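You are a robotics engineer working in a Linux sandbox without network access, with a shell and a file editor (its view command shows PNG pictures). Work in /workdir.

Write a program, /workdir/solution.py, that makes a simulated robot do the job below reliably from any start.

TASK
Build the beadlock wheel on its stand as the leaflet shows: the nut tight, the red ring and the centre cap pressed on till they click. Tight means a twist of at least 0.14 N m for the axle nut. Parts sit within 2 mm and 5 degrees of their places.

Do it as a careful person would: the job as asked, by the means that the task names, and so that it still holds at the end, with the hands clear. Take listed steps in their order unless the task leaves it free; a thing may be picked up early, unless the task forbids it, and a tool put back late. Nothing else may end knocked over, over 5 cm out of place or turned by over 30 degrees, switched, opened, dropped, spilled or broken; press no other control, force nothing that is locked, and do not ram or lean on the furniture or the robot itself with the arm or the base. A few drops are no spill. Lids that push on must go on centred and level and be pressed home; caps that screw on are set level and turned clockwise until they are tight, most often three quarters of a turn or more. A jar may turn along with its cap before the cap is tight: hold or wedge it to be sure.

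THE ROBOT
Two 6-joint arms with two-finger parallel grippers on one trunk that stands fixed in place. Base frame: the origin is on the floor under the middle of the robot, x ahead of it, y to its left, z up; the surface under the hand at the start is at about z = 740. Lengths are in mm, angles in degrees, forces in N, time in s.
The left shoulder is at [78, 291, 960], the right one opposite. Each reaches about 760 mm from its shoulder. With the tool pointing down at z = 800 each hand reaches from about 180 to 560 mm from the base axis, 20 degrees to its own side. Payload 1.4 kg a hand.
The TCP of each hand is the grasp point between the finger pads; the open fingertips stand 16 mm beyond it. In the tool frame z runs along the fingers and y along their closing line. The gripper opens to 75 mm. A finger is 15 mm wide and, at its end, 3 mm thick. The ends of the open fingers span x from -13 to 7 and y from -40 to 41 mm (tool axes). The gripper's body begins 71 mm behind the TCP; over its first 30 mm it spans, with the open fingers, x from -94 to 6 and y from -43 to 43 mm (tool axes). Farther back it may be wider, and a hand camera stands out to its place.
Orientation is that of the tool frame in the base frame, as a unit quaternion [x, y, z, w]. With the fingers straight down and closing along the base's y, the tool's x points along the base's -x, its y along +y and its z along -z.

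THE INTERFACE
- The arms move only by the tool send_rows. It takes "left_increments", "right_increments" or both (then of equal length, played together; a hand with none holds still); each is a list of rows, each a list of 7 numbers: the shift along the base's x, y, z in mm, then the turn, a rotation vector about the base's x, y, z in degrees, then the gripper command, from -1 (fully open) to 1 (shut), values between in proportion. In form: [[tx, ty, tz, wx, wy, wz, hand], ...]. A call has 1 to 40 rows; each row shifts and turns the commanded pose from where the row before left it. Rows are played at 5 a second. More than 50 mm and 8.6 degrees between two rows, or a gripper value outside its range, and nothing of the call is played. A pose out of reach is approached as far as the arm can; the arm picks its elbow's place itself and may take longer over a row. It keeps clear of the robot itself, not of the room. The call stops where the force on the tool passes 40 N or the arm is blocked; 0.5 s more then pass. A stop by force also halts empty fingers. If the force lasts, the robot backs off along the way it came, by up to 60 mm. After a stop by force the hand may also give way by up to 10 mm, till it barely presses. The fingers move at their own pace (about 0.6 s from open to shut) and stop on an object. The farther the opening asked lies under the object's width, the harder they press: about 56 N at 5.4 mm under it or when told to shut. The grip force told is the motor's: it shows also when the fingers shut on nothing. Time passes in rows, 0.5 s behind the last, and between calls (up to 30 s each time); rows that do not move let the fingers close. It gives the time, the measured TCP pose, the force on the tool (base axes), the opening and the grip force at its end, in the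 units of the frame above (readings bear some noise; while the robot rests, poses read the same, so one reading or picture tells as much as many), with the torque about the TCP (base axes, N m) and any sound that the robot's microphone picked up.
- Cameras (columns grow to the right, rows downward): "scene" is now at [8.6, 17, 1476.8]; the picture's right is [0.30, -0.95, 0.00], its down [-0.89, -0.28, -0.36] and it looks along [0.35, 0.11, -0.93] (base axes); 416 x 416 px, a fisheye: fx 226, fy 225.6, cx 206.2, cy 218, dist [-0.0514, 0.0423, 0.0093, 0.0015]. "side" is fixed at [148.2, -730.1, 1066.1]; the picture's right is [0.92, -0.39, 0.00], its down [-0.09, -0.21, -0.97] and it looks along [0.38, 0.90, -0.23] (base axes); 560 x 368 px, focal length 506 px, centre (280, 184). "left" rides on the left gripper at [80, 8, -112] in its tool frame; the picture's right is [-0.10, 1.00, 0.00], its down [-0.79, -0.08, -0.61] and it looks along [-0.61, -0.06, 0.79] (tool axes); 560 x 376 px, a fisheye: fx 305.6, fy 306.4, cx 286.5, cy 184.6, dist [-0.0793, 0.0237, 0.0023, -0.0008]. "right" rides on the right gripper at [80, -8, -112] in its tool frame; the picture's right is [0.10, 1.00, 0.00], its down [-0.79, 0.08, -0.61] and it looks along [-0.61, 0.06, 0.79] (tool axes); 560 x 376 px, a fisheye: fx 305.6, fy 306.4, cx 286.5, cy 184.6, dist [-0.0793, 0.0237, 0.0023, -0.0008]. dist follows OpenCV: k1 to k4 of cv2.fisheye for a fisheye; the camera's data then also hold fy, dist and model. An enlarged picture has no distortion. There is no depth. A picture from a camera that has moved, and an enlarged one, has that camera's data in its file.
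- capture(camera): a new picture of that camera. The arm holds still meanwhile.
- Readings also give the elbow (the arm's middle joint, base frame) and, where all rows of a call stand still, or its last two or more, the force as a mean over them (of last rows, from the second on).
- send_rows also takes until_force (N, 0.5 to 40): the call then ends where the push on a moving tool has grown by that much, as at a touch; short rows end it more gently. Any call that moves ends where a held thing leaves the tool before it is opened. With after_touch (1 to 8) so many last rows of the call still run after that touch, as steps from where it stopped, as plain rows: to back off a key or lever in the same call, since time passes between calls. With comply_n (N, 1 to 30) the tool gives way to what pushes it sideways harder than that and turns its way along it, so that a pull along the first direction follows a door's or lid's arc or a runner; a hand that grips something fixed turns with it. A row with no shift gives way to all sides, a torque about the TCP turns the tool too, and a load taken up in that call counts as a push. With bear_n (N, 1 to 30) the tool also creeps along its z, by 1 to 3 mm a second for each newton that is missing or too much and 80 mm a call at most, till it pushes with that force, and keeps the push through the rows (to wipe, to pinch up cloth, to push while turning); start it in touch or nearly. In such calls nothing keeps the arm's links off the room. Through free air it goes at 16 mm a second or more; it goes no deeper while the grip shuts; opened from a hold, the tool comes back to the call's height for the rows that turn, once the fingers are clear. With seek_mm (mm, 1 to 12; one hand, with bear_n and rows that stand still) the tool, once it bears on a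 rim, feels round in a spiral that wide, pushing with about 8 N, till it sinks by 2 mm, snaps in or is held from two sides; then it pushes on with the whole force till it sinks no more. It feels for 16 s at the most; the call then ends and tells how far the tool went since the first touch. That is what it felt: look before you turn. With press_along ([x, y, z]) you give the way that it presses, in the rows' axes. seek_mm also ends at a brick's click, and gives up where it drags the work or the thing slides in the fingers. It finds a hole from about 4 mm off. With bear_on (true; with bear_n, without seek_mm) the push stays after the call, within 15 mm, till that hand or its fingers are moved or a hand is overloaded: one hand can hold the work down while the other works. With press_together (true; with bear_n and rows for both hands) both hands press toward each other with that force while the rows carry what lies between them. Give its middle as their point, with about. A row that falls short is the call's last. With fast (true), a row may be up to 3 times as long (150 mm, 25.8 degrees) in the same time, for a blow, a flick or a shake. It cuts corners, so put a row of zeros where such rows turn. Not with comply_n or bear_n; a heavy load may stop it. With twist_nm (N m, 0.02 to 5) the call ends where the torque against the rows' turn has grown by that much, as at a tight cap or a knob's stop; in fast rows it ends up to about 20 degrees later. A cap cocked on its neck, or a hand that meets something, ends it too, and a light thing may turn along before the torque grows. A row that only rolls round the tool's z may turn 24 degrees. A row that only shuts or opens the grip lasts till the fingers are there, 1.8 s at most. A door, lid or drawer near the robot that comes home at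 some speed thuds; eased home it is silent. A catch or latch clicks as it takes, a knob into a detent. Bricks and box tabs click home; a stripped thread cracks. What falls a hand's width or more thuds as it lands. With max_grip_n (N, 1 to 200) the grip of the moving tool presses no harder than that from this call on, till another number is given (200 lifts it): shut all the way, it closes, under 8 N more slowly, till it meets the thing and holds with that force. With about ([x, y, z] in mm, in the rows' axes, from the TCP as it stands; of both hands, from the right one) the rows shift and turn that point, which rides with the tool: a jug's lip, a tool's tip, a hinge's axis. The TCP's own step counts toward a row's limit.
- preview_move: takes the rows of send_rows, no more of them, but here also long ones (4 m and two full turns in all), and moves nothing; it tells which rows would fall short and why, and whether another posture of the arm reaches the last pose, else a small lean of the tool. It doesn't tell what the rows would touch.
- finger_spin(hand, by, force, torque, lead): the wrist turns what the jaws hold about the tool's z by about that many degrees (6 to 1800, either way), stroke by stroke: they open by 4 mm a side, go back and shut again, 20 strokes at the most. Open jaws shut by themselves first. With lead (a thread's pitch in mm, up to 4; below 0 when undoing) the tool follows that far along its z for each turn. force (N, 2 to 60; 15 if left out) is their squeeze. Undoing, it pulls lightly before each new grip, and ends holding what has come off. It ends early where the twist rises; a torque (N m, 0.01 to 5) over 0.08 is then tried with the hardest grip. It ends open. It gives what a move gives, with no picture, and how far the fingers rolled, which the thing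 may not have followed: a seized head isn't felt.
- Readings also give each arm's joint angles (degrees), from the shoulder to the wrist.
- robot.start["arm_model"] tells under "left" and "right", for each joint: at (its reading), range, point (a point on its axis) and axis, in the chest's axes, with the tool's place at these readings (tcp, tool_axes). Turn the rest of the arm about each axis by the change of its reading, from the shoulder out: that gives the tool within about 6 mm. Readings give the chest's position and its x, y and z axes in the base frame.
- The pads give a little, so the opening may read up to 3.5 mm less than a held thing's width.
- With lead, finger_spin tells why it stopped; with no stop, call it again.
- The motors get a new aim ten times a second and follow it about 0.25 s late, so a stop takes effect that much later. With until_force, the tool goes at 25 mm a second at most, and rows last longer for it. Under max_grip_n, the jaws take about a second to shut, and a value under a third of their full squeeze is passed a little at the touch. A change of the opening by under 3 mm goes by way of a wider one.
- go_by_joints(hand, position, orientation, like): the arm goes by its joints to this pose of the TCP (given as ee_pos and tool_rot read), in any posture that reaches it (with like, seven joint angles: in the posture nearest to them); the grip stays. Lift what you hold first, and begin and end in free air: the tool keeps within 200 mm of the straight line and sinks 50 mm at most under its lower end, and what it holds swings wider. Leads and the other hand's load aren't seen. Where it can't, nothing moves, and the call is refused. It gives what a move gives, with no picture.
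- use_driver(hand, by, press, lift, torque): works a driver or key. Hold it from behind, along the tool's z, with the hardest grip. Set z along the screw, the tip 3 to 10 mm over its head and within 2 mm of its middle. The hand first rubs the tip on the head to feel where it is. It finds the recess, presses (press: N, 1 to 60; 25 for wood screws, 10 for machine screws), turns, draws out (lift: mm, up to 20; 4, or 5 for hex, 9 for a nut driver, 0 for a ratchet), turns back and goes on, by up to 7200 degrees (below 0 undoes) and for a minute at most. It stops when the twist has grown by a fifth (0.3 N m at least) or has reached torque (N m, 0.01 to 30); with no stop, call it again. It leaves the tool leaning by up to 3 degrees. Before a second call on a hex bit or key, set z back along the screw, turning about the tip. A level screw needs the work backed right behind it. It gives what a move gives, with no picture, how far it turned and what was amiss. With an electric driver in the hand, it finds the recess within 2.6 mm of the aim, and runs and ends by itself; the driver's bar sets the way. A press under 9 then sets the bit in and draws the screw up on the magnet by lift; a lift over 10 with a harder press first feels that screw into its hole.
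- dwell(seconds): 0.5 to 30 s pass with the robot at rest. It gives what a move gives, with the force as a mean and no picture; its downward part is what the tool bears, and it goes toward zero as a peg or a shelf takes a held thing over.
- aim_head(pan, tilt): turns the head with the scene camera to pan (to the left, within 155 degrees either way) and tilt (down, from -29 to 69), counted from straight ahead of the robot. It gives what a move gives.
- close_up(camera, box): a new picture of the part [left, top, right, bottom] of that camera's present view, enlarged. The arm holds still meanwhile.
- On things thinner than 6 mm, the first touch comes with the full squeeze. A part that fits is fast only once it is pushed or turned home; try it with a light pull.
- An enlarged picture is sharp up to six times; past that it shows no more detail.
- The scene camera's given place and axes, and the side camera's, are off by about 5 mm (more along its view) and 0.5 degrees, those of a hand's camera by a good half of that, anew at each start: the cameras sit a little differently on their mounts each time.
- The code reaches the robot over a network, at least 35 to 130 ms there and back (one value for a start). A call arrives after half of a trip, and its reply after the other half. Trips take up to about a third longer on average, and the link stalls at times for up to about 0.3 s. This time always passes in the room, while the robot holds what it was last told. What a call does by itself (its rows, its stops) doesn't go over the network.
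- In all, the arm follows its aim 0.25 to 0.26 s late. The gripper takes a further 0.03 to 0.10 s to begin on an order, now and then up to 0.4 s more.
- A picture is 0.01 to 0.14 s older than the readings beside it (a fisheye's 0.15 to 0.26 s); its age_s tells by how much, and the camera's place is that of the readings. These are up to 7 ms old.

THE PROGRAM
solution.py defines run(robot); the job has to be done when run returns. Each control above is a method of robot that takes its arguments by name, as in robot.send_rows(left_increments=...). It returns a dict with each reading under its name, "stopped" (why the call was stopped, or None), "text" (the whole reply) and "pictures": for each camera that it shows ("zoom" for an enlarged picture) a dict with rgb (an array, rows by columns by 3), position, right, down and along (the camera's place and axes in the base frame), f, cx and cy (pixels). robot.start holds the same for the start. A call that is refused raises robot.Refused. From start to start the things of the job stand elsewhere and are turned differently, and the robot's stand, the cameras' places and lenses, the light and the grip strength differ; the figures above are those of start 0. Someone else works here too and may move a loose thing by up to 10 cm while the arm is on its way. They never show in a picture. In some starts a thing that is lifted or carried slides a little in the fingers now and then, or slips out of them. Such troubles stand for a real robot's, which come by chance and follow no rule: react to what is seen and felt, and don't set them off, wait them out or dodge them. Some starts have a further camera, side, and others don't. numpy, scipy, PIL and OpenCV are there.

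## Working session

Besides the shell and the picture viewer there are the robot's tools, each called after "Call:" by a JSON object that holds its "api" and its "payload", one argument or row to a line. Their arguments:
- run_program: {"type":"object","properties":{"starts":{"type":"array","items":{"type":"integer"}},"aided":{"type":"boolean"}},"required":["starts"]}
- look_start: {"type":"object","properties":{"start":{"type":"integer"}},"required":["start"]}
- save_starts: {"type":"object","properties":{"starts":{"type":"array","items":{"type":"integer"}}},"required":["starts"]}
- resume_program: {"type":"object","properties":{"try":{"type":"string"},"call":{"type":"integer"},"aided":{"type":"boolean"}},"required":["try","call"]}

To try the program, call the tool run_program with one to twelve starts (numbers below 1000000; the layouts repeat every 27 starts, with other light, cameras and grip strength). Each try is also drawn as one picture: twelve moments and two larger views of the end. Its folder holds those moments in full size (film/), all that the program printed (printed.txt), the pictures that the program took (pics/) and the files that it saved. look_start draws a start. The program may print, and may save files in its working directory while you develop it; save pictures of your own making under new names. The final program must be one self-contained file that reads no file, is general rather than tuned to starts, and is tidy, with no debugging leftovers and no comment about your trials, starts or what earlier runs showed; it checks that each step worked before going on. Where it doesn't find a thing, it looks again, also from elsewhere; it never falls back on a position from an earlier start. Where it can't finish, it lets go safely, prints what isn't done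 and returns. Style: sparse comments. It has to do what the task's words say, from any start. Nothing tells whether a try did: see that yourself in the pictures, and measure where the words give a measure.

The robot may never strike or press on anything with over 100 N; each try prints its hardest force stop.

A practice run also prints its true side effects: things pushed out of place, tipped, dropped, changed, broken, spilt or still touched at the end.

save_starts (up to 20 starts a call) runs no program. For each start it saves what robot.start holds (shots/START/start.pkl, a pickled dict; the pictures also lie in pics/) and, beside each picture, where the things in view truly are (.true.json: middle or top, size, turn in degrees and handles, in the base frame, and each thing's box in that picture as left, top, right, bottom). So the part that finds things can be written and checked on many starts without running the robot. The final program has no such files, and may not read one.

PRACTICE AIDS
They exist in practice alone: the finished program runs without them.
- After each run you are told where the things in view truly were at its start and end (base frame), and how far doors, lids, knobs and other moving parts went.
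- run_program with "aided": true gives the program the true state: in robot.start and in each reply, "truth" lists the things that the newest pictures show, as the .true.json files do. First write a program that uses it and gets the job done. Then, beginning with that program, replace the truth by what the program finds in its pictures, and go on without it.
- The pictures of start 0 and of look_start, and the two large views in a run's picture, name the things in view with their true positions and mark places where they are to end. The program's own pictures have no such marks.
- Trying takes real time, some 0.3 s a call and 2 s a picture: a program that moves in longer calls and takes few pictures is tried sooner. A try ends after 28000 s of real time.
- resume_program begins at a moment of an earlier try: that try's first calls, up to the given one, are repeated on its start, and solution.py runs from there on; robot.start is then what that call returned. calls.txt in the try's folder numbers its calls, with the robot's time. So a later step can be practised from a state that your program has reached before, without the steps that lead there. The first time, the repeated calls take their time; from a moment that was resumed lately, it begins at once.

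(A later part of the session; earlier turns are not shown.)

Call:
{"api": "run_program", "payload": {
  "starts": [137,164,138,165,145,159,152,140,143,153,149,156]
}}

```text
start 137: the program ran to its end; ended at 786 s after 461 calls; force stops 0; side effects: none; picture: runs/042_start137/film.png
truly, at the start (base frame, mm): hexagon hub middle [350.0, 168.0, 758.0], turned -35.0 degrees; back rim half middle [320.0, 329.0, 748.0], turned 13.0 degrees; brass weight ring middle [381.0, -103.0, 753.0], turned 50.0 degrees; crawler tyre middle [472.0, 311.0, 762.0], turned -101.0 degrees; front rim half middle [467.0, 32.0, 753.0], turned -161.0 degrees; axle nut middle [365.0, 72.0, 748.0], turned -16.0 degrees; beadlock ring middle [583.0, 102.0, 743.0], turned -93.0 degrees; centre cap middle [312.0, 68.0, 745.0], turned -90.0 degrees; printed bumper middle [420.0, -185.0, 749.0], turned -6.0 degrees; brown mailer left inner wall middle [402.0, -299.0, 741.0], turned to -0.0 degrees (shut 90.0, open 0.0); wheel stand middle [465.0, 165.0, 776.0], turned -90.0 degrees; brown mailer left wall top middle [402.0, -330.0, 741.0], turned to -0.0 degrees (shut 90.0, open 0.0); brown mailer left front ear middle [323.0, -373.0, 741.0], turned to -0.0 degrees (shut 90.0, open 0.0); brown mailer left outer wall middle [402.0, -363.0, 741.0], turned to -0.0 degrees (shut 90.0, open 0.0); brown mailer left back ear middle [481.0, -373.0, 741.0], turned to 0.0 degrees (shut 90.0, open 0.0); door lever middle [139.0, 572.0, 1021.0], turned to -0.0 degrees (shut 0.0, open 40.0)
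truly, at the end (base frame, mm): hexagon hub middle [465.0, 165.0, 784.0], turned 110.0 degrees; back rim half middle [465.0, 165.0, 765.0], turned 46.0 degrees; brass weight ring middle [465.0, 165.0, 782.0], turned -152.0 degrees; crawler tyre middle [465.0, 165.0, 781.0], turned -22.0 degrees; front rim half middle [465.0, 165.0, 796.0], turned -12.0 degrees; axle nut middle [465.0, 165.0, 810.0], turned -59.0 degrees; beadlock ring middle [465.0, 165.0, 808.0], turned -146.0 degrees; centre cap middle [465.0, 165.0, 819.0], turned -66.0 degrees; door lever middle [139.0, 572.0, 1021.0], turned to -0.0 degrees (shut 0.0, open 40.0); brown mailer left front ear middle [323.0, -373.0, 741.0], turned to -0.0 degrees (shut 90.0, open 0.0); brown mailer left wall top middle [402.0, -330.0, 741.0], turned to -0.0 degrees (shut 90.0, open 0.0); brown mailer left inner wall middle [402.0, -299.0, 741.0], turned to -0.0 degrees (shut 90.0, open 0.0); brown mailer front wall middle [322.0, -480.0, 741.0], turned to 0.0 degrees (shut 90.0, open 0.0); brown mailer left outer wall middle [402.0, -363.0, 741.0], turned to -0.0 degrees (shut 90.0, open 0.0); printed bumper middle [420.0, -185.0, 749.0], turned -6.0 degrees; brown mailer middle [402.0, -480.0, 741.0], turned -90.0 degrees
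truly, parts that move: brown mailer left inner wall turns from 90 (shut) to 0 (open) degrees: -0 at the start, -0 to -0 on the way, -0 at the end; brown mailer left wall top turns from 90 (shut) to 0 (open) degrees: -0 at the start, -0 to -0 on the way, -0 at the end; brown mailer left front ear turns from 90 (shut) to 0 (open) degrees: -0 at the start, -0 to -0 on the way, -0 at the end; brown mailer left outer wall turns from 90 (shut) to 0 (open) degrees: -0 at the start, -0 to -0 on the way, -0 at the end; brown mailer left back ear turns from 90 (shut) to 0 (open) degrees: 0 at the start, 0 to 0 on the way, 0 at the end; door lever turns from 0 (shut) to 40 (open) degrees: -0 at the start, -0 to -0 on the way, -0 at the end; brown mailer front wall turns from 90 (shut) to 0 (open) degrees: 0 at the start, 0 to 0 on the way, 0 at the end; door turns from 0 (shut) to 100 (open) degrees: 0 at the start, 0 to 0 on the way, 0 at the end
The wheel is built.

start 164: the program ran to its end; ended at 819 s after 452 calls; force stops 0; side effects: none; picture: runs/042_start164/film.png
truly, at the start (base frame, mm): hexagon hub middle [350.0, 168.0, 758.0], turned -35.0 degrees; back rim half middle [320.0, 329.0, 748.0], turned 13.0 degrees; brass weight ring middle [381.0, -103.0, 753.0], turned 50.0 degrees; crawler tyre middle [472.0, 311.0, 762.0], turned -101.0 degrees; front rim half middle [467.0, 32.0, 753.0], turned -161.0 degrees; axle nut middle [365.0, 72.0, 748.0], turned -16.0 degrees; beadlock ring middle [583.0, 102.0, 743.0], turned -93.0 degrees; centre cap middle [312.0, 68.0, 745.0], turned -90.0 degrees; printed bumper middle [420.0, -185.0, 749.0], turned -6.0 degrees; brown mailer left inner wall middle [402.0, -299.0, 741.0], turned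 to -0.0 degrees (shut 90.0, open 0.0); wheel stand middle [465.0, 165.0, 776.0], turned -90.0 degrees; brown mailer left wall top middle [402.0, -330.0, 741.0], turned to -0.0 degrees (shut 90.0, open 0.0); brown mailer left front ear middle [323.0, -373.0, 741.0], turned to -0.0 degrees (shut 90.0, open 0.0); brown mailer left outer wall middle [402.0, -363.0, 741.0], turned to -0.0 degrees (shut 90.0, open 0.0); brown mailer left back ear middle [481.0, -373.0, 741.0], turned to 0.0 degrees (shut 90.0, open 0.0); door lever middle [139.0, 572.0, 1021.0], turned to -0.0 degrees (shut 0.0, open 40.0)
truly, at the end (base frame, mm): hexagon hub middle [465.0, 165.0, 784.0], turned -109.0 degrees; back rim half middle [465.0, 165.0, 765.0], turned -113.0 degrees; brass weight ring middle [465.0, 165.0, 782.0], turned -15.0 degrees; crawler tyre middle [465.0, 165.0, 781.0], turned 138.0 degrees; front rim half middle [465.0, 165.0, 796.0], turned 130.0 degrees; axle nut middle [465.0, 165.0, 810.0], turned -59.0 degrees; beadlock ring middle [465.0, 165.0, 808.0], turned 153.0 degrees; centre cap middle [465.0, 165.0, 819.0], turned -67.0 degrees; door lever middle [139.0, 572.0, 1021.0], turned to -0.0 degrees (shut 0.0, open 40.0); brown mailer left front ear middle [323.0, -373.0, 741.0], turned to -0.0 degrees (shut 90.0, open 0.0); brown mailer left wall top middle [402.0, -330.0, 741.0], turned to -0.0 degrees (shut 90.0, open 0.0); brown mailer left inner wall middle [402.0, -299.0, 741.0], turned to -0.0 degrees (shut 90.0, open 0.0); brown mailer left outer wall middle [402.0, -363.0, 741.0], turned to -0.0 degrees (shut 90.0, open 0.0); brown mailer front wall middle [322.0, -480.0, 741.0], turned to 0.0 degrees (shut 90.0, open 0.0); printed bumper middle [420.0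, -185.0, 749.0], turned -6.0 degrees; brown mailer middle [402.0, -480.0, 741.0], turned -90.0 degrees
truly, parts that move: brown mailer left inner wall turns from 90 (shut) to 0 (open) degrees: -0 at the start, -0 to -0 on the way, -0 at the end; brown mailer left wall top turns from 90 (shut) to 0 (open) degrees: -0 at the start, -0 to -0 on the way, -0 at the end; brown mailer left front ear turns from 90 (shut) to 0 (open) degrees: -0 at the start, -0 to -0 on the way, -0 at the end; brown mailer left outer wall turns from 90 (shut) to 0 (open) degrees: -0 at the start, -0 to -0 on the way, -0 at the end; brown mailer left back ear turns from 90 (shut) to 0 (open) degrees: 0 at the start, 0 to 0 on the way, 0 at the end; door lever turns from 0 (shut) to 40 (open) degrees: -0 at the start, -0 to -0 on the way, -0 at the end; brown mailer front wall turns from 90 (shut) to 0 (open) degrees: 0 at the start, 0 to 0 on the way, 0 at the end; door turns from 0 (shut) to 100 (open) degrees: 0 at the start, 0 to 0 on the way, 0 at the end
The wheel is built.

start 138: the program ran to its end; ended at 713 s after 406 calls; force stops 0; side effects: none; picture: runs/042_start138/film.png
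truly, at the start (base frame, mm): hexagon hub middle [313.0, -21.0, 758.0], turned 0.0 degrees; back rim half middle [535.0, -67.0, 748.0], turned -177.0 degrees; brass weight ring middle [462.0, -73.0, 753.0], turned -90.0 degrees; crawler tyre middle [511.0, 242.0, 762.0], turned -9.0 degrees; front rim half middle [359.0, 215.0, 753.0], turned -47.0 degrees; axle nut middle [322.0, -71.0, 748.0], turned -4.0 degrees; beadlock ring middle [358.0, -165.0, 743.0], turned -108.0 degrees; centre cap middle [356.0, 72.0, 745.0], turned 86.0 degrees; wheel stand middle [465.0, 65.0, 776.0], turned -90.0 degrees; printed bumper middle [420.0, -285.0, 749.0], turned -6.0 degrees; door lever middle [139.0, 472.0, 1021.0], turned to -0.0 degrees (shut 0.0, open 40.0); brown mailer left inner wall middle [402.0, -399.0, 741.0], turned to -0.0 degrees (shut 90.0, open 0.0); brown mailer left wall top middle [402.0, -430.0, 741.0], turned to -0.0 degrees (shut 90.0, open 0.0); brown mailer left front ear middle [323.0, -473.0, 741.0], turned to -0.0 degrees (shut 90.0, open 0.0); brown mailer left outer wall middle [402.0, -463.0, 741.0], turned to -0.0 degrees (shut 90.0, open 0.0); wheel leaflet middle [760.0, 57.0, 873.0], turned -93.0 degrees
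truly, at the end (base frame, mm): hexagon hub middle [465.0, 65.0, 784.0], turned -179.0 degrees; back rim half middle [465.0, 65.0, 765.0], turned -3.0 degrees; brass weight ring middle [465.0, 64.0, 782.0], turned 69.0 degrees; crawler tyre middle [465.0, 65.0, 781.0], turned 118.0 degrees; front rim half middle [465.0, 65.0, 796.0], turned 120.0 degrees; axle nut middle [465.0, 65.0, 810.0], turned -44.0 degrees; beadlock ring middle [465.0, 65.0, 808.0], turned -81.0 degrees; centre cap middle [465.0, 65.0, 819.0], turned 93.0 degrees; door lever middle [139.0, 472.0, 1021.0], turned to -0.0 degrees (shut 0.0, open 40.0); brown mailer left front ear middle [323.0, -473.0, 741.0], turned to -0.0 degrees (shut 90.0, open 0.0); printed bumper middle [420.0, -285.0, 749.0], turned -6.0 degrees; brown mailer left inner wall middle [402.0, -399.0, 741.0], turned to -0.0 degrees (shut 90.0, open 0.0); brown mailer left wall top middle [402.0, -430.0, 741.0], turned to -0.0 degrees (shut 90.0, open 0.0); brown mailer left outer wall middle [402.0, -463.0, 741.0], turned to -0.0 degrees (shut 90.0, open 0.0); brown mailer front wall middle [322.0, -580.0, 741.0], turned to 0.0 degrees (shut 90.0, open 0.0); brown mailer left back ear middle [481.0, -473.0, 741.0], turned to 0.0 degrees (shut 90.0, open 0.0)
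truly, parts that move: door lever turns from 0 (shut) to 40 (open) degrees: -0 at the start, -0 to -0 on the way, -0 at the end; brown mailer left inner wall turns from 90 (shut) to 0 (open) degrees: -0 at the start, -0 to -0 on the way, -0 at the end; brown mailer left wall top turns from 90 (shut) to 0 (open) degrees: -0 at the start, -0 to -0 on the way, -0 at the end; brown mailer left front ear turns from 90 (shut) to 0 (open) degrees: -0 at the start, -0 to -0 on the way, -0 at the end; brown mailer left outer wall turns from 90 (shut) to 0 (open) degrees: -0 at the start, -0 to -0 on the way, -0 at the end; door turns from 0 (shut) to 100 (open) degrees: 0 at the start, 0 to 0 on the way, 0 at the end; brown mailer front wall turns from 90 (shut) to 0 (open) degrees: 0 at the start, 0 to 0 on the way, 0 at the end; brown mailer left back ear turns from 90 (shut) to 0 (open) degrees: 0 at the start, 0 to 0 on the way, 0 at the end
The wheel is built.

start 165: the program ran to its end; ended at 967 s after 541 calls; force stops 0; side effects: none; picture: runs/042_start165/film.png
truly, at the start (base frame, mm): hexagon hub middle [313.0, -21.0, 758.0], turned 0.0 degrees; back rim half middle [535.0, -67.0, 748.0], turned -177.0 degrees; brass weight ring middle [462.0, -73.0, 753.0], turned -90.0 degrees; crawler tyre middle [511.0, 242.0, 762.0], turned -9.0 degrees; front rim half middle [359.0, 215.0, 753.0], turned -47.0 degrees; axle nut middle [322.0, -71.0, 748.0], turned -4.0 degrees; beadlock ring middle [358.0, -165.0, 743.0], turned -108.0 degrees; centre cap middle [356.0, 72.0, 745.0], turned 86.0 degrees; wheel stand middle [465.0, 65.0, 776.0], turned -90.0 degrees; printed bumper middle [420.0, -285.0, 749.0], turned -6.0 degrees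; brown mailer left inner wall middle [402.0, -399.0, 741.0], turned to -0.0 degrees (shut 90.0, open 0.0); door lever middle [139.0, 472.0, 1021.0], turned to -0.0 degrees (shut 0.0, open 40.0); brown mailer left wall top middle [402.0, -430.0, 741.0], turned to -0.0 degrees (shut 90.0, open 0.0); brown mailer left front ear middle [323.0, -473.0, 741.0], turned to -0.0 degrees (shut 90.0, open 0.0); brown mailer left outer wall middle [402.0, -463.0, 741.0], turned to -0.0 degrees (shut 90.0, open 0.0); wheel leaflet middle [760.0, 57.0, 873.0], turned -93.0 degrees
truly, at the end (base frame, mm): hexagon hub middle [465.0, 65.0, 784.0], turned -155.0 degrees; back rim half middle [465.0, 65.0, 765.0], turned 21.0 degrees; brass weight ring middle [465.0, 65.0, 782.0], turned 99.0 degrees; crawler tyre middle [465.0, 65.0, 781.0], turned 130.0 degrees; front rim half middle [465.0, 65.0, 796.0], turned 143.0 degrees; axle nut middle [465.0, 65.0, 810.0], turned -45.0 degrees; beadlock ring middle [465.0, 65.0, 808.0], turned -80.0 degrees; centre cap middle [465.0, 65.0, 819.0], turned 93.0 degrees; door lever middle [139.0, 472.0, 1021.0], turned to -0.0 degrees (shut 0.0, open 40.0); brown mailer left front ear middle [323.0, -473.0, 741.0], turned to -0.0 degrees (shut 90.0, open 0.0); printed bumper middle [420.0, -285.0, 749.0], turned -6.0 degrees; brown mailer left inner wall middle [402.0, -399.0, 741.0], turned to -0.0 degrees (shut 90.0, open 0.0); brown mailer left wall top middle [402.0, -430.0, 741.0], turned to -0.0 degrees (shut 90.0, open 0.0); brown mailer left outer wall middle [402.0, -463.0, 741.0], turned to -0.0 degrees (shut 90.0, open 0.0); brown mailer front wall middle [322.0, -580.0, 741.0], turned to 0.0 degrees (shut 90.0, open 0.0); door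 middle [-150.0, 472.0, 999.0], turned to 0.0 degrees (shut 0.0, open 100.0)
truly, parts that move: brown mailer left inner wall turns from 90 (shut) to 0 (open) degrees: -0 at the start, -0 to -0 on the way, -0 at the end; door lever turns from 0 (shut) to 40 (open) degrees: -0 at the start, -0 to -0 on the way, -0 at the end; brown mailer left wall top turns from 90 (shut) to 0 (open) degrees: -0 at the start, -0 to -0 on the way, -0 at the end; brown mailer left front ear turns from 90 (shut) to 0 (open) degrees: -0 at the start, -0 to -0 on the way, -0 at the end; brown mailer left outer wall turns from 90 (shut) to 0 (open) degrees: -0 at the start, -0 to -0 on the way, -0 at the end; door turns from 0 (shut) to 100 (open) degrees: 0 at the start, 0 to 0 on the way, 0 at the end; brown mailer front wall turns from 90 (shut) to 0 (open) degrees: 0 at the start, 0 to 0 on the way, 0 at the end; brown mailer left back ear turns from 90 (shut) to 0 (open) degrees: 0 at the start, 0 to 0 on the way, 0 at the end
The wheel is built.

start 145: the program ran to its end; ended at 860 s after 496 calls; force stops 0; side effects: none; picture: runs/042_start145/film.png
truly, at the start (base frame, mm): hexagon hub middle [325.0, 96.0, 758.0], turned -35.0 degrees; back rim half middle [330.0, 304.0, 748.0], turned -2.0 degrees; brass weight ring middle [406.0, 156.0, 753.0], turned -72.0 degrees; crawler tyre middle [465.0, 294.0, 762.0], turned 65.0 degrees; front rim half middle [424.0, -166.0, 753.0], turned -13.0 degrees; axle nut middle [606.0, 267.0, 748.0], turned -78.0 degrees; beadlock ring middle [504.0, -27.0, 743.0], turned -105.0 degrees; centre cap middle [619.0, 1.0, 745.0], turned 2.0 degrees; printed bumper middle [470.0, -235.0, 749.0], turned -6.0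 degrees; brown mailer left inner wall middle [452.0, -349.0, 741.0], turned to -0.0 degrees (shut 90.0, open 0.0); wheel stand middle [515.0, 115.0, 776.0], turned -90.0 degrees; door lever middle [189.0, 522.0, 1021.0], turned to -0.0 degrees (shut 0.0, open 40.0); brown mailer left wall top middle [452.0, -380.0, 741.0], turned to -0.0 degrees (shut 90.0, open 0.0); brown mailer left front ear middle [373.0, -423.0, 741.0], turned to -0.0 degrees (shut 90.0, open 0.0); brown mailer left outer wall middle [452.0, -413.0, 741.0], turned to -0.0 degrees (shut 90.0, open 0.0); brown mailer left back ear middle [531.0, -423.0, 741.0], turned to 0.0 degrees (shut 90.0, open 0.0)
truly, at the end (base frame, mm): hexagon hub middle [515.0, 115.0, 784.0], turned -85.0 degrees; back rim half middle [515.0, 115.0, 765.0], turned 151.0 degrees; brass weight ring middle [515.0, 115.0, 782.0], turned 159.0 degrees; crawler tyre middle [515.0, 115.0, 781.0], turned -98.0 degrees; front rim half middle [515.0, 115.0, 796.0], turned -86.0 degrees; axle nut middle [515.0, 115.0, 810.0], turned -156.0 degrees; beadlock ring middle [515.0, 115.0, 808.0], turned -90.0 degrees; centre cap middle [515.0, 115.0, 819.0], turned 41.0 degrees; door lever middle [189.0, 522.0, 1021.0], turned to -0.0 degrees (shut 0.0, open 40.0); brown mailer left front ear middle [373.0, -423.0, 741.0], turned to -0.0 degrees (shut 90.0, open 0.0); brown mailer left inner wall middle [452.0, -349.0, 741.0], turned to -0.0 degrees (shut 90.0, open 0.0); brown mailer left wall top middle [452.0, -380.0, 741.0], turned to -0.0 degrees (shut 90.0, open 0.0); brown mailer left outer wall middle [452.0, -413.0, 741.0], turned to -0.0 degrees (shut 90.0, open 0.0); brown mailer front wall middle [372.0, -530.0, 741.0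], turned to 0.0 degrees (shut 90.0, open 0.0); printed bumper middle [470.0, -235.0, 749.0], turned -6.0 degrees; door middle [-100.0, 522.0, 999.0], turned to 0.0 degrees (shut 0.0, open 100.0)
truly, parts that move: brown mailer left inner wall turns from 90 (shut) to 0 (open) degrees: -0 at the start, -0 to -0 on the way, -0 at the end; door lever turns from 0 (shut) to 40 (open) degrees: -0 at the start, -0 to -0 on the way, -0 at the end; brown mailer left wall top turns from 90 (shut) to 0 (open) degrees: -0 at the start, -0 to -0 on the way, -0 at the end; brown mailer left front ear turns from 90 (shut) to 0 (open) degrees: -0 at the start, -0 to -0 on the way, -0 at the end; brown mailer left outer wall turns from 90 (shut) to 0 (open) degrees: -0 at the start, -0 to -0 on the way, -0 at the end; brown mailer left back ear turns from 90 (shut) to 0 (open) degrees: 0 at the start, 0 to 0 on the way, 0 at the end; door turns from 0 (shut) to 100 (open) degrees: 0 at the start, 0 to 0 on the way, 0 at the end; brown mailer front wall turns from 90 (shut) to 0 (open) degrees: 0 at the start, 0 to 0 on the way, 0 at the end
The wheel is built.

start 159: the program ran to its end; ended at 793 s after 452 calls; force stops 0; side effects: none; picture: runs/042_start159/film.png
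truly, at the start (base frame, mm): hexagon hub middle [585.0, 170.0, 758.0], turned 106.0 degrees; back rim half middle [343.0, 198.0, 748.0], turned 14.0 degrees; brass weight ring middle [309.0, 91.0, 753.0], turned 44.0 degrees; crawler tyre middle [540.0, 350.0, 762.0], turned -162.0 degrees; front rim half middle [547.0, 32.0, 753.0], turned 174.0 degrees; axle nut middle [602.0, 240.0, 748.0], turned -42.0 degrees; beadlock ring middle [554.0, -75.0, 743.0], turned 108.0 degrees; centre cap middle [413.0, 15.0, 745.0], turned 166.0 degrees; printed bumper middle [420.0, -185.0, 749.0], turned -6.0 degrees; wheel stand middle [465.0, 165.0, 776.0], turned -90.0 degrees; brown mailer left inner wall middle [402.0, -299.0, 741.0], turned to -0.0 degrees (shut 90.0, open 0.0); brown mailer left wall top middle [402.0, -330.0, 741.0], turned to -0.0 degrees (shut 90.0, open 0.0); door lever middle [139.0, 572.0, 1021.0], turned to -0.0 degrees (shut 0.0, open 40.0); brown mailer left front ear middle [323.0, -373.0, 741.0], turned to -0.0 degrees (shut 90.0, open 0.0); brown mailer left outer wall middle [402.0, -363.0, 741.0], turned to -0.0 degrees (shut 90.0, open 0.0)
truly, at the end (base frame, mm): hexagon hub middle [465.0, 165.0, 784.0], turned -87.0 degrees; back rim half middle [465.0, 165.0, 765.0], turned -151.0 degrees; brass weight ring middle [465.0, 165.0, 782.0], turned -116.0 degrees; crawler tyre middle [465.0, 165.0, 781.0], turned 4.0 degrees; front rim half middle [465.0, 165.0, 796.0], turned -28.0 degrees; axle nut middle [465.0, 165.0, 810.0], turned -92.0 degrees; beadlock ring middle [465.0, 165.0, 808.0], turned 163.0 degrees; centre cap middle [465.0, 165.0, 819.0], turned -174.0 degrees; door lever middle [139.0, 572.0, 1021.0], turned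 to -0.0 degrees (shut 0.0, open 40.0); brown mailer left front ear middle [323.0, -373.0, 741.0], turned to -0.0 degrees (shut 90.0, open 0.0); brown mailer front wall middle [322.0, -480.0, 741.0], turned to 0.0 degrees (shut 90.0, open 0.0); brown mailer left wall top middle [402.0, -330.0, 741.0], turned to -0.0 degrees (shut 90.0, open 0.0); brown mailer left inner wall middle [402.0, -299.0, 741.0], turned to -0.0 degrees (shut 90.0, open 0.0); brown mailer left outer wall middle [402.0, -363.0, 741.0], turned to -0.0 degrees (shut 90.0, open 0.0); printed bumper middle [420.0, -185.0, 749.0], turned -6.0 degrees; brown mailer middle [402.0, -480.0, 741.0], turned -90.0 degrees
truly, parts that move: brown mailer left inner wall turns from 90 (shut) to 0 (open) degrees: -0 at the start, -0 to -0 on the way, -0 at the end; brown mailer left wall top turns from 90 (shut) to 0 (open) degrees: -0 at the start, -0 to -0 on the way, -0 at the end; door lever turns from 0 (shut) to 40 (open) degrees: -0 at the start, -0 to -0 on the way, -0 at the end; brown mailer left front ear turns from 90 (shut) to 0 (open) degrees: -0 at the start, -0 to -0 on the way, -0 at the end; brown mailer left outer wall turns from 90 (shut) to 0 (open) degrees: -0 at the start, -0 to -0 on the way, -0 at the end; door turns from 0 (shut) to 100 (open) degrees: 0 at the start, 0 to 0 on the way, 0 at the end; brown mailer front wall turns from 90 (shut) to 0 (open) degrees: 0 at the start, 0 to 0 on the way, 0 at the end; brown mailer left back ear turns from 90 (shut) to 0 (open) degrees: 0 at the start, 0 to 0 on the way, 0 at the end
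The wheel is built.

start 152: the program ran to its end; ended at 79 s after 70 calls; force stops 0; side effects: none; picture: runs/042_start152/film.png
truly, at the start (base frame, mm): hexagon hub middle [478.0, 648.0, 758.0], turned 65.0 degrees; back rim half middle [206.0, 579.0, 748.0], turned -2.0 degrees; brass weight ring middle [212.0, 435.0, 753.0], turned -135.0 degrees; crawler tyre middle [404.0, 555.0, 762.0], turned -100.0 degrees; front rim half middle [397.0, 280.0, 753.0], turned 40.0 degrees; axle nut middle [250.0, 279.0, 748.0], turned -142.0 degrees; beadlock ring middle [303.0, 153.0, 743.0], turned 15.0 degrees; centre cap middle [282.0, 225.0, 745.0], turned 132.0 degrees; printed bumper middle [320.0, 65.0, 749.0], turned -6.0 degrees; brown mailer left inner wall middle [302.0, -49.0, 741.0], turned to -0.0 degrees (shut 90.0, open 0.0); brown mailer left wall top middle [302.0, -80.0, 741.0], turned to -0.0 degrees (shut 90.0, open 0.0); brown mailer left outer wall middle [302.0, -113.0, 741.0], turned to -0.0 degrees (shut 90.0, open 0.0); brown mailer left front ear middle [223.0, -123.0, 741.0], turned to -0.0 degrees (shut 90.0, open 0.0); brown mailer left back ear middle [381.0, -123.0, 741.0], turned to 0.0 degrees (shut 90.0, open 0.0); wheel stand middle [365.0, 415.0, 776.0], turned -90.0 degrees; brown mailer left lid wing middle [462.0, -132.0, 741.0], turned to 0.0 degrees (shut 90.0, open 0.0)
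truly, at the end (base frame, mm): hexagon hub middle [478.0, 648.0, 758.0], turned 65.0 degrees; back rim half middle [206.0, 579.0, 748.0], turned -2.0 degrees; brass weight ring middle [212.0, 435.0, 753.0], turned -135.0 degrees; crawler tyre middle [404.0, 555.0, 762.0], turned -100.0 degrees; front rim half middle [397.0, 280.0, 753.0], turned 40.0 degrees; axle nut middle [250.0, 279.0, 748.0], turned -142.0 degrees; beadlock ring middle [303.0, 153.0, 743.0], turned 15.0 degrees; centre cap middle [282.0, 225.0, 745.0], turned 132.0 degrees; brown mailer right front ear middle [223.0, -337.0, 741.0], turned to -0.0 degrees (shut 90.0, open 0.0); brown mailer right outer wall middle [302.0, -348.0, 741.0], turned to -0.0 degrees (shut 90.0, open 0.0); brown mailer front wall middle [222.0, -230.0, 741.0], turned to 0.0 degrees (shut 90.0, open 0.0); brown mailer right wall top middle [302.0, -380.0, 741.0], turned to -0.0 degrees (shut 90.0, open 0.0); brown mailer right inner wall middle [302.0, -411.0, 741.0], turned to -0.0 degrees (shut 90.0, open 0.0); brown mailer middle [302.0, -230.0, 741.0], turned -90.0 degrees; brown mailer right back ear middle [381.0, -338.0, 741.0], turned to 0.0 degrees (shut 90.0, open 0.0); wheel stand middle [365.0, 415.0, 776.0], turned -90.0 degrees
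truly, parts that move: brown mailer left inner wall turns from 90 (shut) to 0 (open) degrees: -0 at the start, -0 to -0 on the way, -0 at the end; brown mailer left wall top turns from 90 (shut) to 0 (open) degrees: -0 at the start, -0 to -0 on the way, -0 at the end; brown mailer left outer wall turns from 90 (shut) to 0 (open) degrees: -0 at the start, -0 to -0 on the way, -0 at the end; brown mailer left front ear turns from 90 (shut) to 0 (open) degrees: -0 at the start, -0 to -0 on the way, -0 at the end; brown mailer left back ear turns from 90 (shut) to 0 (open) degrees: 0 at the start, 0 to 0 on the way, 0 at the end; brown mailer left lid wing turns from 90 (shut) to 0 (open) degrees: 0 at the start, 0 to 0 on the way, 0 at the end; brown mailer right front ear turns from 90 (shut) to 0 (open) degrees: -0 at the start, -0 to -0 on the way, -0 at the end; brown mailer front wall turns from 90 (shut) to 0 (open) degrees: 0 at the start, 0 to 0 on the way, 0 at the end
Not done: hub, back rim half, tyre, brass ring, front rim half, nut, red ring, cap (the left hand's camera did not find the stand).

start 140: the program ran to its end; ended at 997 s after 592 calls; force stops 0; side effects: none; picture: runs/042_start140/film.png
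truly, at the start (base frame, mm): hexagon hub middle [503.0, 232.0, 758.0], turned -3.0 degrees; back rim half middle [594.0, 261.0, 748.0], turned 93.0 degrees; brass weight ring middle [417.0, 64.0, 753.0], turned 85.0 degrees; crawler tyre middle [683.0, 131.0, 762.0], turned -61.0 degrees; front rim half middle [500.0, -88.0, 753.0], turned -143.0 degrees; axle nut middle [426.0, -51.0, 748.0], turned -120.0 degrees; beadlock ring middle [338.0, -73.0, 743.0], turned 176.0 degrees; centre cap middle [663.0, -3.0, 745.0], turned -168.0 degrees; printed bumper middle [272.0, -180.0, 749.0], turned -51.0 degrees; brown mailer left inner wall middle [179.0, -248.0, 741.0], turned to -0.0 degrees (shut 90.0, open 0.0); brown mailer left wall top middle [157.0, -270.0, 741.0], turned to -0.0 degrees (shut 90.0, open 0.0); brown mailer left outer wall middle [134.0, -293.0, 741.0], turned to -0.0 degrees (shut 90.0, open 0.0); wheel stand middle [552.0, 35.0, 776.0], turned -135.0 degrees; brown mailer left back ear middle [183.0, -356.0, 741.0], turned to 0.0 degrees (shut 90.0, open 0.0); brown mailer left lid wing middle [233.0, -420.0, 741.0], turned to 0.0 degrees (shut 90.0, open 0.0); wheel leaflet middle [699.0, -232.0, 873.0], turned -123.0 degrees
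truly, at the end (base frame, mm): hexagon hub middle [552.0, 35.0, 784.0], turned -26.0 degrees; back rim half middle [552.0, 35.0, 765.0], turned 90.0 degrees; brass weight ring middle [552.0, 35.0, 782.0], turned 87.0 degrees; crawler tyre middle [552.0, 35.0, 781.0], turned -93.0 degrees; front rim half middle [552.0, 35.0, 796.0], turned -148.0 degrees; axle nut middle [552.0, 35.0, 810.0], turned -172.0 degrees; beadlock ring middle [552.0, 35.0, 808.0], turned -159.0 degrees; centre cap middle [552.0, 35.0, 819.0], turned 116.0 degrees; brown mailer left back ear middle [183.0, -356.0, 741.0], turned to 0.0 degrees (shut 90.0, open 0.0); brown mailer left wall top middle [157.0, -270.0, 741.0], turned to -0.0 degrees (shut 90.0, open 0.0); brown mailer left inner wall middle [179.0, -248.0, 741.0], turned to -0.0 degrees (shut 90.0, open 0.0); brown mailer left outer wall middle [134.0, -293.0, 741.0], turned to -0.0 degrees (shut 90.0, open 0.0); brown mailer left lid wing middle [233.0, -420.0, 741.0], turned to 0.0 degrees (shut 90.0, open 0.0); printed bumper middle [272.0, -180.0, 749.0], turned -51.0 degrees; brown mailer back wall middle [108.0, -433.0, 741.0], turned to -0.0 degrees (shut 90.0, open 0.0); brown mailer lid middle [164.0, -489.0, 741.0], turned to -0.0 degrees (shut 90.0, open 0.0)
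truly, parts that move: brown mailer left inner wall turns from 90 (shut) to 0 (open) degrees: -0 at the start, -0 to -0 on the way, -0 at the end; brown mailer left wall top turns from 90 (shut) to 0 (open) degrees: -0 at the start, -0 to -0 on the way, -0 at the end; brown mailer left outer wall turns from 90 (shut) to 0 (open) degrees: -0 at the start, -0 to -0 on the way, -0 at the end; brown mailer left back ear turns from 90 (shut) to 0 (open) degrees: 0 at the start, 0 to 0 on the way, 0 at the end; brown mailer left lid wing turns from 90 (shut) to 0 (open) degrees: 0 at the start, 0 to 0 on the way, 0 at the end; brown mailer back wall turns from 90 (shut) to 0 (open) degrees: -0 at the start, -0 to -0 on the way, -0 at the end; brown mailer lid turns from 90 (shut) to 0 (open) degrees: -0 at the start, -0 to -0 on the way, -0 at the end
The wheel is built.

start 143: the program ran to its end; ended at 112 s after 44 calls; force stops 0; side effects: none; picture: runs/042_start143/film.png
truly, at the start (base frame, mm): hexagon hub middle [314.0, -200.0, 758.0], turned 93.0 degrees; back rim half middle [566.0, 71.0, 748.0], turned 0.0 degrees; brass weight ring middle [431.0, -27.0, 753.0], turned 107.0 degrees; crawler tyre middle [717.0, -43.0, 762.0], turned -49.0 degrees; front rim half middle [450.0, -158.0, 753.0], turned 134.0 degrees; axle nut middle [677.0, -154.0, 748.0], turned 44.0 degrees; beadlock ring middle [460.0, -293.0, 743.0], turned 138.0 degrees; centre cap middle [340.0, -150.0, 745.0], turned 173.0 degrees; printed bumper middle [272.0, -322.0, 749.0], turned -51.0 degrees; door middle [404.0, 617.0, 999.0], turned to 0.0 degrees (shut 0.0, open 100.0); brown mailer left inner wall middle [179.0, -389.0, 741.0], turned to -0.0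 degrees (shut 90.0, open 0.0); door lever middle [609.0, 412.0, 1021.0], turned to -0.0 degrees (shut 0.0, open 40.0); brown mailer left wall top middle [157.0, -412.0, 741.0], turned to -0.0 degrees (shut 90.0, open 0.0); brown mailer left outer wall middle [134.0, -435.0, 741.0], turned to -0.0 degrees (shut 90.0, open 0.0); brown mailer left back ear middle [183.0, -498.0, 741.0], turned to 0.0 degrees (shut 90.0, open 0.0); wheel stand middle [552.0, -106.0, 776.0], turned -135.0 degrees
truly, at the end (base frame, mm): hexagon hub middle [314.0, -200.0, 758.0], turned 93.0 degrees; back rim half middle [566.0, 71.0, 748.0], turned 0.0 degrees; brass weight ring middle [431.0, -27.0, 753.0], turned 107.0 degrees; crawler tyre middle [717.0, -43.0, 762.0], turned -49.0 degrees; front rim half middle [450.0, -158.0, 753.0], turned 134.0 degrees; axle nut middle [677.0, -154.0, 748.0], turned 44.0 degrees; beadlock ring middle [460.0, -293.0, 743.0], turned 138.0 degrees; centre cap middle [340.0, -150.0, 745.0], turned 173.0 degrees; printed bumper middle [272.0, -322.0, 749.0], turned -51.0 degrees; brown mailer left inner wall middle [179.0, -389.0, 741.0], turned to -0.0 degrees (shut 90.0, open 0.0); brown mailer left outer wall middle [134.0, -435.0, 741.0], turned to -0.0 degrees (shut 90.0, open 0.0); brown mailer left back ear middle [183.0, -498.0, 741.0], turned to 0.0 degrees (shut 90.0, open 0.0); brown mailer left lid wing middle [233.0, -561.0, 741.0], turned to 0.0 degrees (shut 90.0, open 0.0); brown mailer middle [51.0, -518.0, 741.0], turned -135.0 degrees; brown mailer front wall middle [-6.0, -461.0, 741.0], turned to 0.0 degrees (shut 90.0, open 0.0); door middle [404.0, 617.0, 999.0], turned to 0.0 degrees (shut 0.0, open 100.0)
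truly, parts that move: door turns from 0 (shut) to 100 (open) degrees: 0 at the start, 0 to 0 on the way, 0 at the end; brown mailer left inner wall turns from 90 (shut) to 0 (open) degrees: -0 at the start, -0 to -0 on the way, -0 at the end; door lever turns from 0 (shut) to 40 (open) degrees: -0 at the start, -0 to -0 on the way, -0 at the end; brown mailer left wall top turns from 90 (shut) to 0 (open) degrees: -0 at the start, -0 to -0 on the way, -0 at the end; brown mailer left outer wall turns from 90 (shut) to 0 (open) degrees: -0 at the start, -0 to -0 on the way, -0 at the end; brown mailer left back ear turns from 90 (shut) to 0 (open) degrees: 0 at the start, 0 to 0 on the way, 0 at the end; brown mailer left lid wing turns from 90 (shut) to 0 (open) degrees: 0 at the start, 0 to 0 on the way, 0 at the end; brown mailer front wall turns from 90 (shut) to 0 (open) degrees: 0 at the start, 0 to 0 on the way, 0 at the end
Not done: hub, back rim half, tyre, brass ring, front rim half, nut, red ring, cap (neither arm can take the hub).

start 153: the program ran to its end; ended at 880 s after 528 calls; force stops 0; side effects: none; picture: runs/042_start153/film.png
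truly, at the start (base frame, mm): hexagon hub middle [578.0, 157.0, 758.0], turned 36.0 degrees; back rim half middle [573.0, 276.0, 748.0], turned -100.0 degrees; brass weight ring middle [392.0, 0.0, 753.0], turned -130.0 degrees; crawler tyre middle [700.0, 114.0, 762.0], turned 158.0 degrees; front rim half middle [458.0, 190.0, 753.0], turned 52.0 degrees; axle nut middle [309.0, -13.0, 748.0], turned -77.0 degrees; beadlock ring middle [375.0, -164.0, 743.0], turned -118.0 degrees; centre cap middle [470.0, -78.0, 745.0], turned -126.0 degrees; printed bumper middle [272.0, -180.0, 749.0], turned -51.0 degrees; brown mailer left inner wall middle [179.0, -248.0, 741.0], turned to -0.0 degrees (shut 90.0, open 0.0); door middle [404.0, 758.0, 999.0], turned to 0.0 degrees (shut 0.0, open 100.0); brown mailer left wall top middle [157.0, -270.0, 741.0], turned to -0.0 degrees (shut 90.0, open 0.0); brown mailer left outer wall middle [134.0, -293.0, 741.0], turned to -0.0 degrees (shut 90.0, open 0.0); door lever middle [609.0, 554.0, 1021.0], turned to -0.0 degrees (shut 0.0, open 40.0); wheel stand middle [552.0, 35.0, 776.0], turned -135.0 degrees; brown mailer left back ear middle [183.0, -356.0, 741.0], turned to 0.0 degrees (shut 90.0, open 0.0)
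truly, at the end (base frame, mm): hexagon hub middle [551.0, 35.0, 784.0], turned -82.0 degrees; back rim half middle [551.0, 35.0, 765.0], turned 154.0 degrees; brass weight ring middle [551.0, 35.0, 782.0], turned 127.0 degrees; crawler tyre middle [551.0, 35.0, 781.0], turned 10.0 degrees; front rim half middle [551.0, 35.0, 796.0], turned 38.0 degrees; axle nut middle [552.0, 35.0, 810.0], turned -97.0 degrees; beadlock ring middle [551.0, 35.0, 808.0], turned -91.0 degrees; centre cap middle [552.0, 35.0, 819.0], turned -111.0 degrees; brown mailer left back ear middle [183.0, -356.0, 741.0], turned to 0.0 degrees (shut 90.0, open 0.0); brown mailer left wall top middle [157.0, -270.0, 741.0], turned to -0.0 degrees (shut 90.0, open 0.0); brown mailer left inner wall middle [179.0, -248.0, 741.0], turned to -0.0 degrees (shut 90.0, open 0.0); brown mailer left outer wall middle [134.0, -293.0, 741.0], turned to -0.0 degrees (shut 90.0, open 0.0); brown mailer left lid wing middle [233.0, -420.0, 741.0], turned to 0.0 degrees (shut 90.0, open 0.0); printed bumper middle [272.0, -180.0, 749.0], turned -51.0 degrees; brown mailer back wall middle [108.0, -433.0, 741.0], turned to -0.0 degrees (shut 90.0, open 0.0); brown mailer lid middle [164.0, -489.0, 741.0], turned to -0.0 degrees (shut 90.0, open 0.0)
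truly, parts that move: brown mailer left inner wall turns from 90 (shut) to 0 (open) degrees: -0 at the start, -0 to -0 on the way, -0 at the end; door turns from 0 (shut) to 100 (open) degrees: 0 at the start, 0 to 0 on the way, 0 at the end; brown mailer left wall top turns from 90 (shut) to 0 (open) degrees: -0 at the start, -0 to -0 on the way, -0 at the end; brown mailer left outer wall turns from 90 (shut) to 0 (open) degrees: -0 at the start, -0 to -0 on the way, -0 at the end; door lever turns from 0 (shut) to 40 (open) degrees: -0 at the start, -0 to -0 on the way, -0 at the end; brown mailer left back ear turns from 90 (shut) to 0 (open) degrees: 0 at the start, 0 to 0 on the way, 0 at the end; brown mailer left lid wing turns from 90 (shut) to 0 (open) degrees: 0 at the start, 0 to 0 on the way, 0 at the end; brown mailer back wall turns from 90 (shut) to 0 (open) degrees: -0 at the start, -0 to -0 on the way, -0 at the end
The wheel is built.

start 149: the program ran to its end; ended at 792 s after 455 calls; force stops 0; side effects: none; picture: runs/042_start149/film.png
truly, at the start (base frame, mm): hexagon hub middle [494.0, 89.0, 758.0], turned 180.0 degrees; back rim half middle [332.0, -6.0, 748.0], turned -158.0 degrees; brass weight ring middle [423.0, 112.0, 753.0], turned 161.0 degrees; crawler tyre middle [626.0, 52.0, 762.0], turned -157.0 degrees; front rim half middle [432.0, -185.0, 753.0], turned -141.0 degrees; axle nut middle [391.0, 29.0, 748.0], turned -155.0 degrees; beadlock ring middle [310.0, -195.0, 743.0], turned 89.0 degrees; centre cap middle [479.0, 186.0, 745.0], turned 36.0 degrees; printed bumper middle [202.0, -251.0, 749.0], turned -51.0 degrees; wheel stand middle [481.0, -35.0, 776.0], turned -135.0 degrees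; brown mailer left inner wall middle [108.0, -319.0, 741.0], turned to -0.0 degrees (shut 90.0, open 0.0); wheel leaflet middle [677.0, -228.0, 873.0], turned -144.0 degrees; brown mailer left lid wing middle [163.0, -490.0, 741.0], turned to 0.0 degrees (shut 90.0, open 0.0); door lever middle [538.0, 483.0, 1021.0], turned to -0.0 degrees (shut 0.0, open 40.0)
truly, at the end (base frame, mm): hexagon hub middle [481.0, -36.0, 784.0], turned -176.0 degrees; back rim half middle [481.0, -36.0, 765.0], turned -121.0 degrees; brass weight ring middle [481.0, -36.0, 782.0], turned -180.0 degrees; crawler tyre middle [481.0, -36.0, 781.0], turned -155.0 degrees; front rim half middle [481.0, -36.0, 796.0], turned -119.0 degrees; axle nut middle [481.0, -35.0, 810.0], turned 136.0 degrees; beadlock ring middle [481.0, -36.0, 808.0], turned 37.0 degrees; centre cap middle [481.0, -35.0, 819.0], turned 13.0 degrees; printed bumper middle [202.0, -251.0, 749.0], turned -51.0 degrees; brown mailer left inner wall middle [108.0, -319.0, 741.0], turned to -0.0 degrees (shut 90.0, open 0.0); brown mailer left lid wing middle [163.0, -490.0, 741.0], turned to 0.0 degrees (shut 90.0, open 0.0); brown mailer back wall middle [37.0, -504.0, 741.0], turned to -0.0 degrees (shut 90.0, open 0.0); brown mailer lid middle [93.0, -560.0, 741.0], turned to -0.0 degrees (shut 90.0, open 0.0); brown mailer middle [-20.0, -447.0, 741.0], turned -135.0 degrees; brown mailer tuck flap middle [146.0, -613.0, 741.0], turned to -0.0 degrees (shut 90.0, open 0.0); brown mailer front wall middle [-77.0, -390.0, 741.0], turned to 0.0 degrees (shut 90.0, open 0.0)
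truly, parts that move: brown mailer left inner wall turns from 90 (shut) to 0 (open) degrees: -0 at the start, -0 to -0 on the way, -0 at the end; brown mailer left lid wing turns from 90 (shut) to 0 (open) degrees: 0 at the start, 0 to 0 on the way, 0 at the end; door lever turns from 0 (shut) to 40 (open) degrees: -0 at the start, -0 to -0 on the way, -0 at the end; door turns from 0 (shut) to 100 (open) degrees: 0 at the start, 0 to 0 on the way, 0 at the end; brown mailer back wall turns from 90 (shut) to 0 (open) degrees: -0 at the start, -0 to -0 on the way, -0 at the end; brown mailer lid turns from 90 (shut) to 0 (open) degrees: -0 at the start, -0 to -0 on the way, -0 at the end; brown mailer front wall turns from 90 (shut) to 0 (open) degrees: 0 at the start, 0 to 0 on the way, 0 at the end; brown mailer tuck flap turns from 90 (shut) to 0 (open) degrees: -0 at the start, -0 to -0 on the way, -0 at the end
The wheel is built.

start 156: the program ran to its end; ended at 785 s after 432 calls; force stops 0; side effects: none; picture: runs/042_start156/film.png
truly, at the start (base frame, mm): hexagon hub middle [386.0, 124.0, 758.0], turned -167.0 degrees; back rim half middle [494.0, 194.0, 748.0], turned 41.0 degrees; brass weight ring middle [357.0, 66.0, 753.0], turned -132.0 degrees; crawler tyre middle [612.0, 128.0, 762.0], turned -176.0 degrees; front rim half middle [358.0, -73.0, 753.0], turned 68.0 degrees; axle nut middle [295.0, 104.0, 748.0], turned 125.0 degrees; beadlock ring middle [255.0, 37.0, 743.0], turned -23.0 degrees; centre cap middle [390.0, -203.0, 745.0], turned -57.0 degrees; printed bumper middle [202.0, -180.0, 749.0], turned -51.0 degrees; wheel stand middle [481.0, 35.0, 776.0], turned -135.0 degrees; brown mailer left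 inner wall middle [108.0, -248.0, 741.0], turned to -0.0 degrees (shut 90.0, open 0.0)
truly, at the end (base frame, mm): hexagon hub middle [481.0, 35.0, 784.0], turned 7.0 degrees; back rim half middle [481.0, 35.0, 765.0], turned -178.0 degrees; brass weight ring middle [481.0, 35.0, 782.0], turned 19.0 degrees; crawler tyre middle [481.0, 35.0, 781.0], turned -65.0 degrees; front rim half middle [481.0, 35.0, 796.0], turned -114.0 degrees; axle nut middle [481.0, 35.0, 810.0], turned 99.0 degrees; beadlock ring middle [481.0, 35.0, 808.0], turned 41.0 degrees; centre cap middle [481.0, 35.0, 819.0], turned -83.0 degrees; brown mailer left lid wing middle [163.0, -420.0, 741.0], turned to 0.0 degrees (shut 90.0, open 0.0); brown mailer left inner wall middle [108.0, -248.0, 741.0], turned to -0.0 degrees (shut 90.0, open 0.0); printed bumper middle [202.0, -180.0, 749.0], turned -51.0 degrees; brown mailer lid middle [93.0, -489.0, 741.0], turned to -0.0 degrees (shut 90.0, open 0.0); brown mailer back wall middle [37.0, -433.0, 741.0], turned to -0.0 degrees (shut 90.0, open 0.0); brown mailer tuck flap middle [146.0, -542.0, 741.0], turned to -0.0 degrees (shut 90.0, open 0.0); brown mailer middle [-20.0, -376.0, 741.0], turned -135.0 degrees; mailer leaflet middle [275.0, -671.0, 873.0], turned -135.0 degrees
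truly, parts that move: brown mailer left inner wall turns from 90 (shut) to 0 (open) degrees: -0 at the start, -0 to -0 on the way, -0 at the end; door lever turns from 0 (shut) to 40 (open) degrees: -0 at the start, -0 to -0 on the way, -0 at the end; door turns from 0 (shut) to 100 (open) degrees: 0 at the start, 0 to 0 on the way, 0 at the end; brown mailer left lid wing turns from 90 (shut) to 0 (open) degrees: 0 at the start, 0 to 0 on the way, 0 at the end; brown mailer lid turns from 90 (shut) to 0 (open) degrees: -0 at the start, -0 to -0 on the way, -0 at the end; brown mailer tuck flap turns from 90 (shut) to 0 (open) degrees: -0 at the start, -0 to -0 on the way, -0 at the end; brown mailer front wall turns from 90 (shut) to 0 (open) degrees: 0 at the start, 0 to 0 on the way, 0 at the end; brown mailer left back ear turns from 90 (shut) to 0 (open) degrees: 0 at the start, 0 to 0 on the way, 0 at the end
The wheel is built.
```

```bash
cd /workdir && ls && cat lg.sh && ./lg.sh 042_start152 150
```

```text
D.pkl
H.pkl
__pycache__
arm.py
arm_old.txt
base.py
bench.py
build.sh
dev.py
dev0.py
devdata.py
e1.py
e10.py
e11.py
e12.py
e13.py
e14.py
e15.py
e16.py
e17.py
e18.py
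e19.py
e2.py
e3.py
e4.py
e5.py
e6.py
e7.py
e8.py
e9.py
ehelp.py
final.sh
grid.py
job.py
job_029.txt
job_035.txt
job_old.txt
lay.py
lay2.py
lg.sh
mock.py
model.py
mont.py
parts.py
pics
plan.py
resume.py
runs
shots
sight.py
solution.py
start0
t1.py
t10.py
t11.py
t12.py
t13.py
t14.py
t15.py
t16.py
t17.py
t18.py
t19.py
t2.py
t20.py
t21.py
t22.out
t22.py
t23.py
t24.py
t25.py
t26.py
t27.py
t28.py
t3.py
t30.py
t31.py
t32.py
t33.py
t34.py
t35.py
t36.py
t37.py
t38.py
t4.py
t5.py
t6.py
t7.py
t8.py
t9.py
util.py
v
#!/bin/bash
grep -v "fix\|   stand\|   hand\|still\|since\|  lag\|locate" runs/$1*/log.txt -h | cut -c1-${2:-230}
survey -0.25 [365.11 413.67 740.  ] 0.15 0.35
    [301.44 151.04 740.  ] 0.83
    [249.26 277.73 740.  ] 0.7
    [540.39 265.24 740.  ] 0.38
    [206.06 579.18 740.  ] 0.67
    [395.17 277.77 740.  ] 0.6
    [211.91 433.79 740.  ] 0.67
    [280.92 223.63 740.  ] 0.79
    [185.51 673.56 740.  ] 0.25
fingers [ 2.63  1.56 -3.8 ] 0.91
fingers [ 0.25 -0.46 -0.23] 0.86
fingers [0.26 0.4  0.5 ] 0.84
fingers [-0.53  0.07 -0.28] 0.88
fingers [-6.26 -1.18  0.99] 0.88
anchor [-4.54  3.58 -3.03 -6.25  1.94 -1.66] [-15.89  12.23   0.  ] 0.86 0.51
fingers [-0.15 -0.27 -0.19] 0.94
fingers [ 0.26 -0.22  0.08] 0.85
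fingers [0.3  0.08 0.14] 0.86
fingers [-0.76  0.47 -0.15] 0.88
===== ('sim 78 real 300 cpu 28', {'send_rows': (25, 75), 'aim_head': (1, 2), 'capture': (1, 2), 'close_up': (43, 145)})
```

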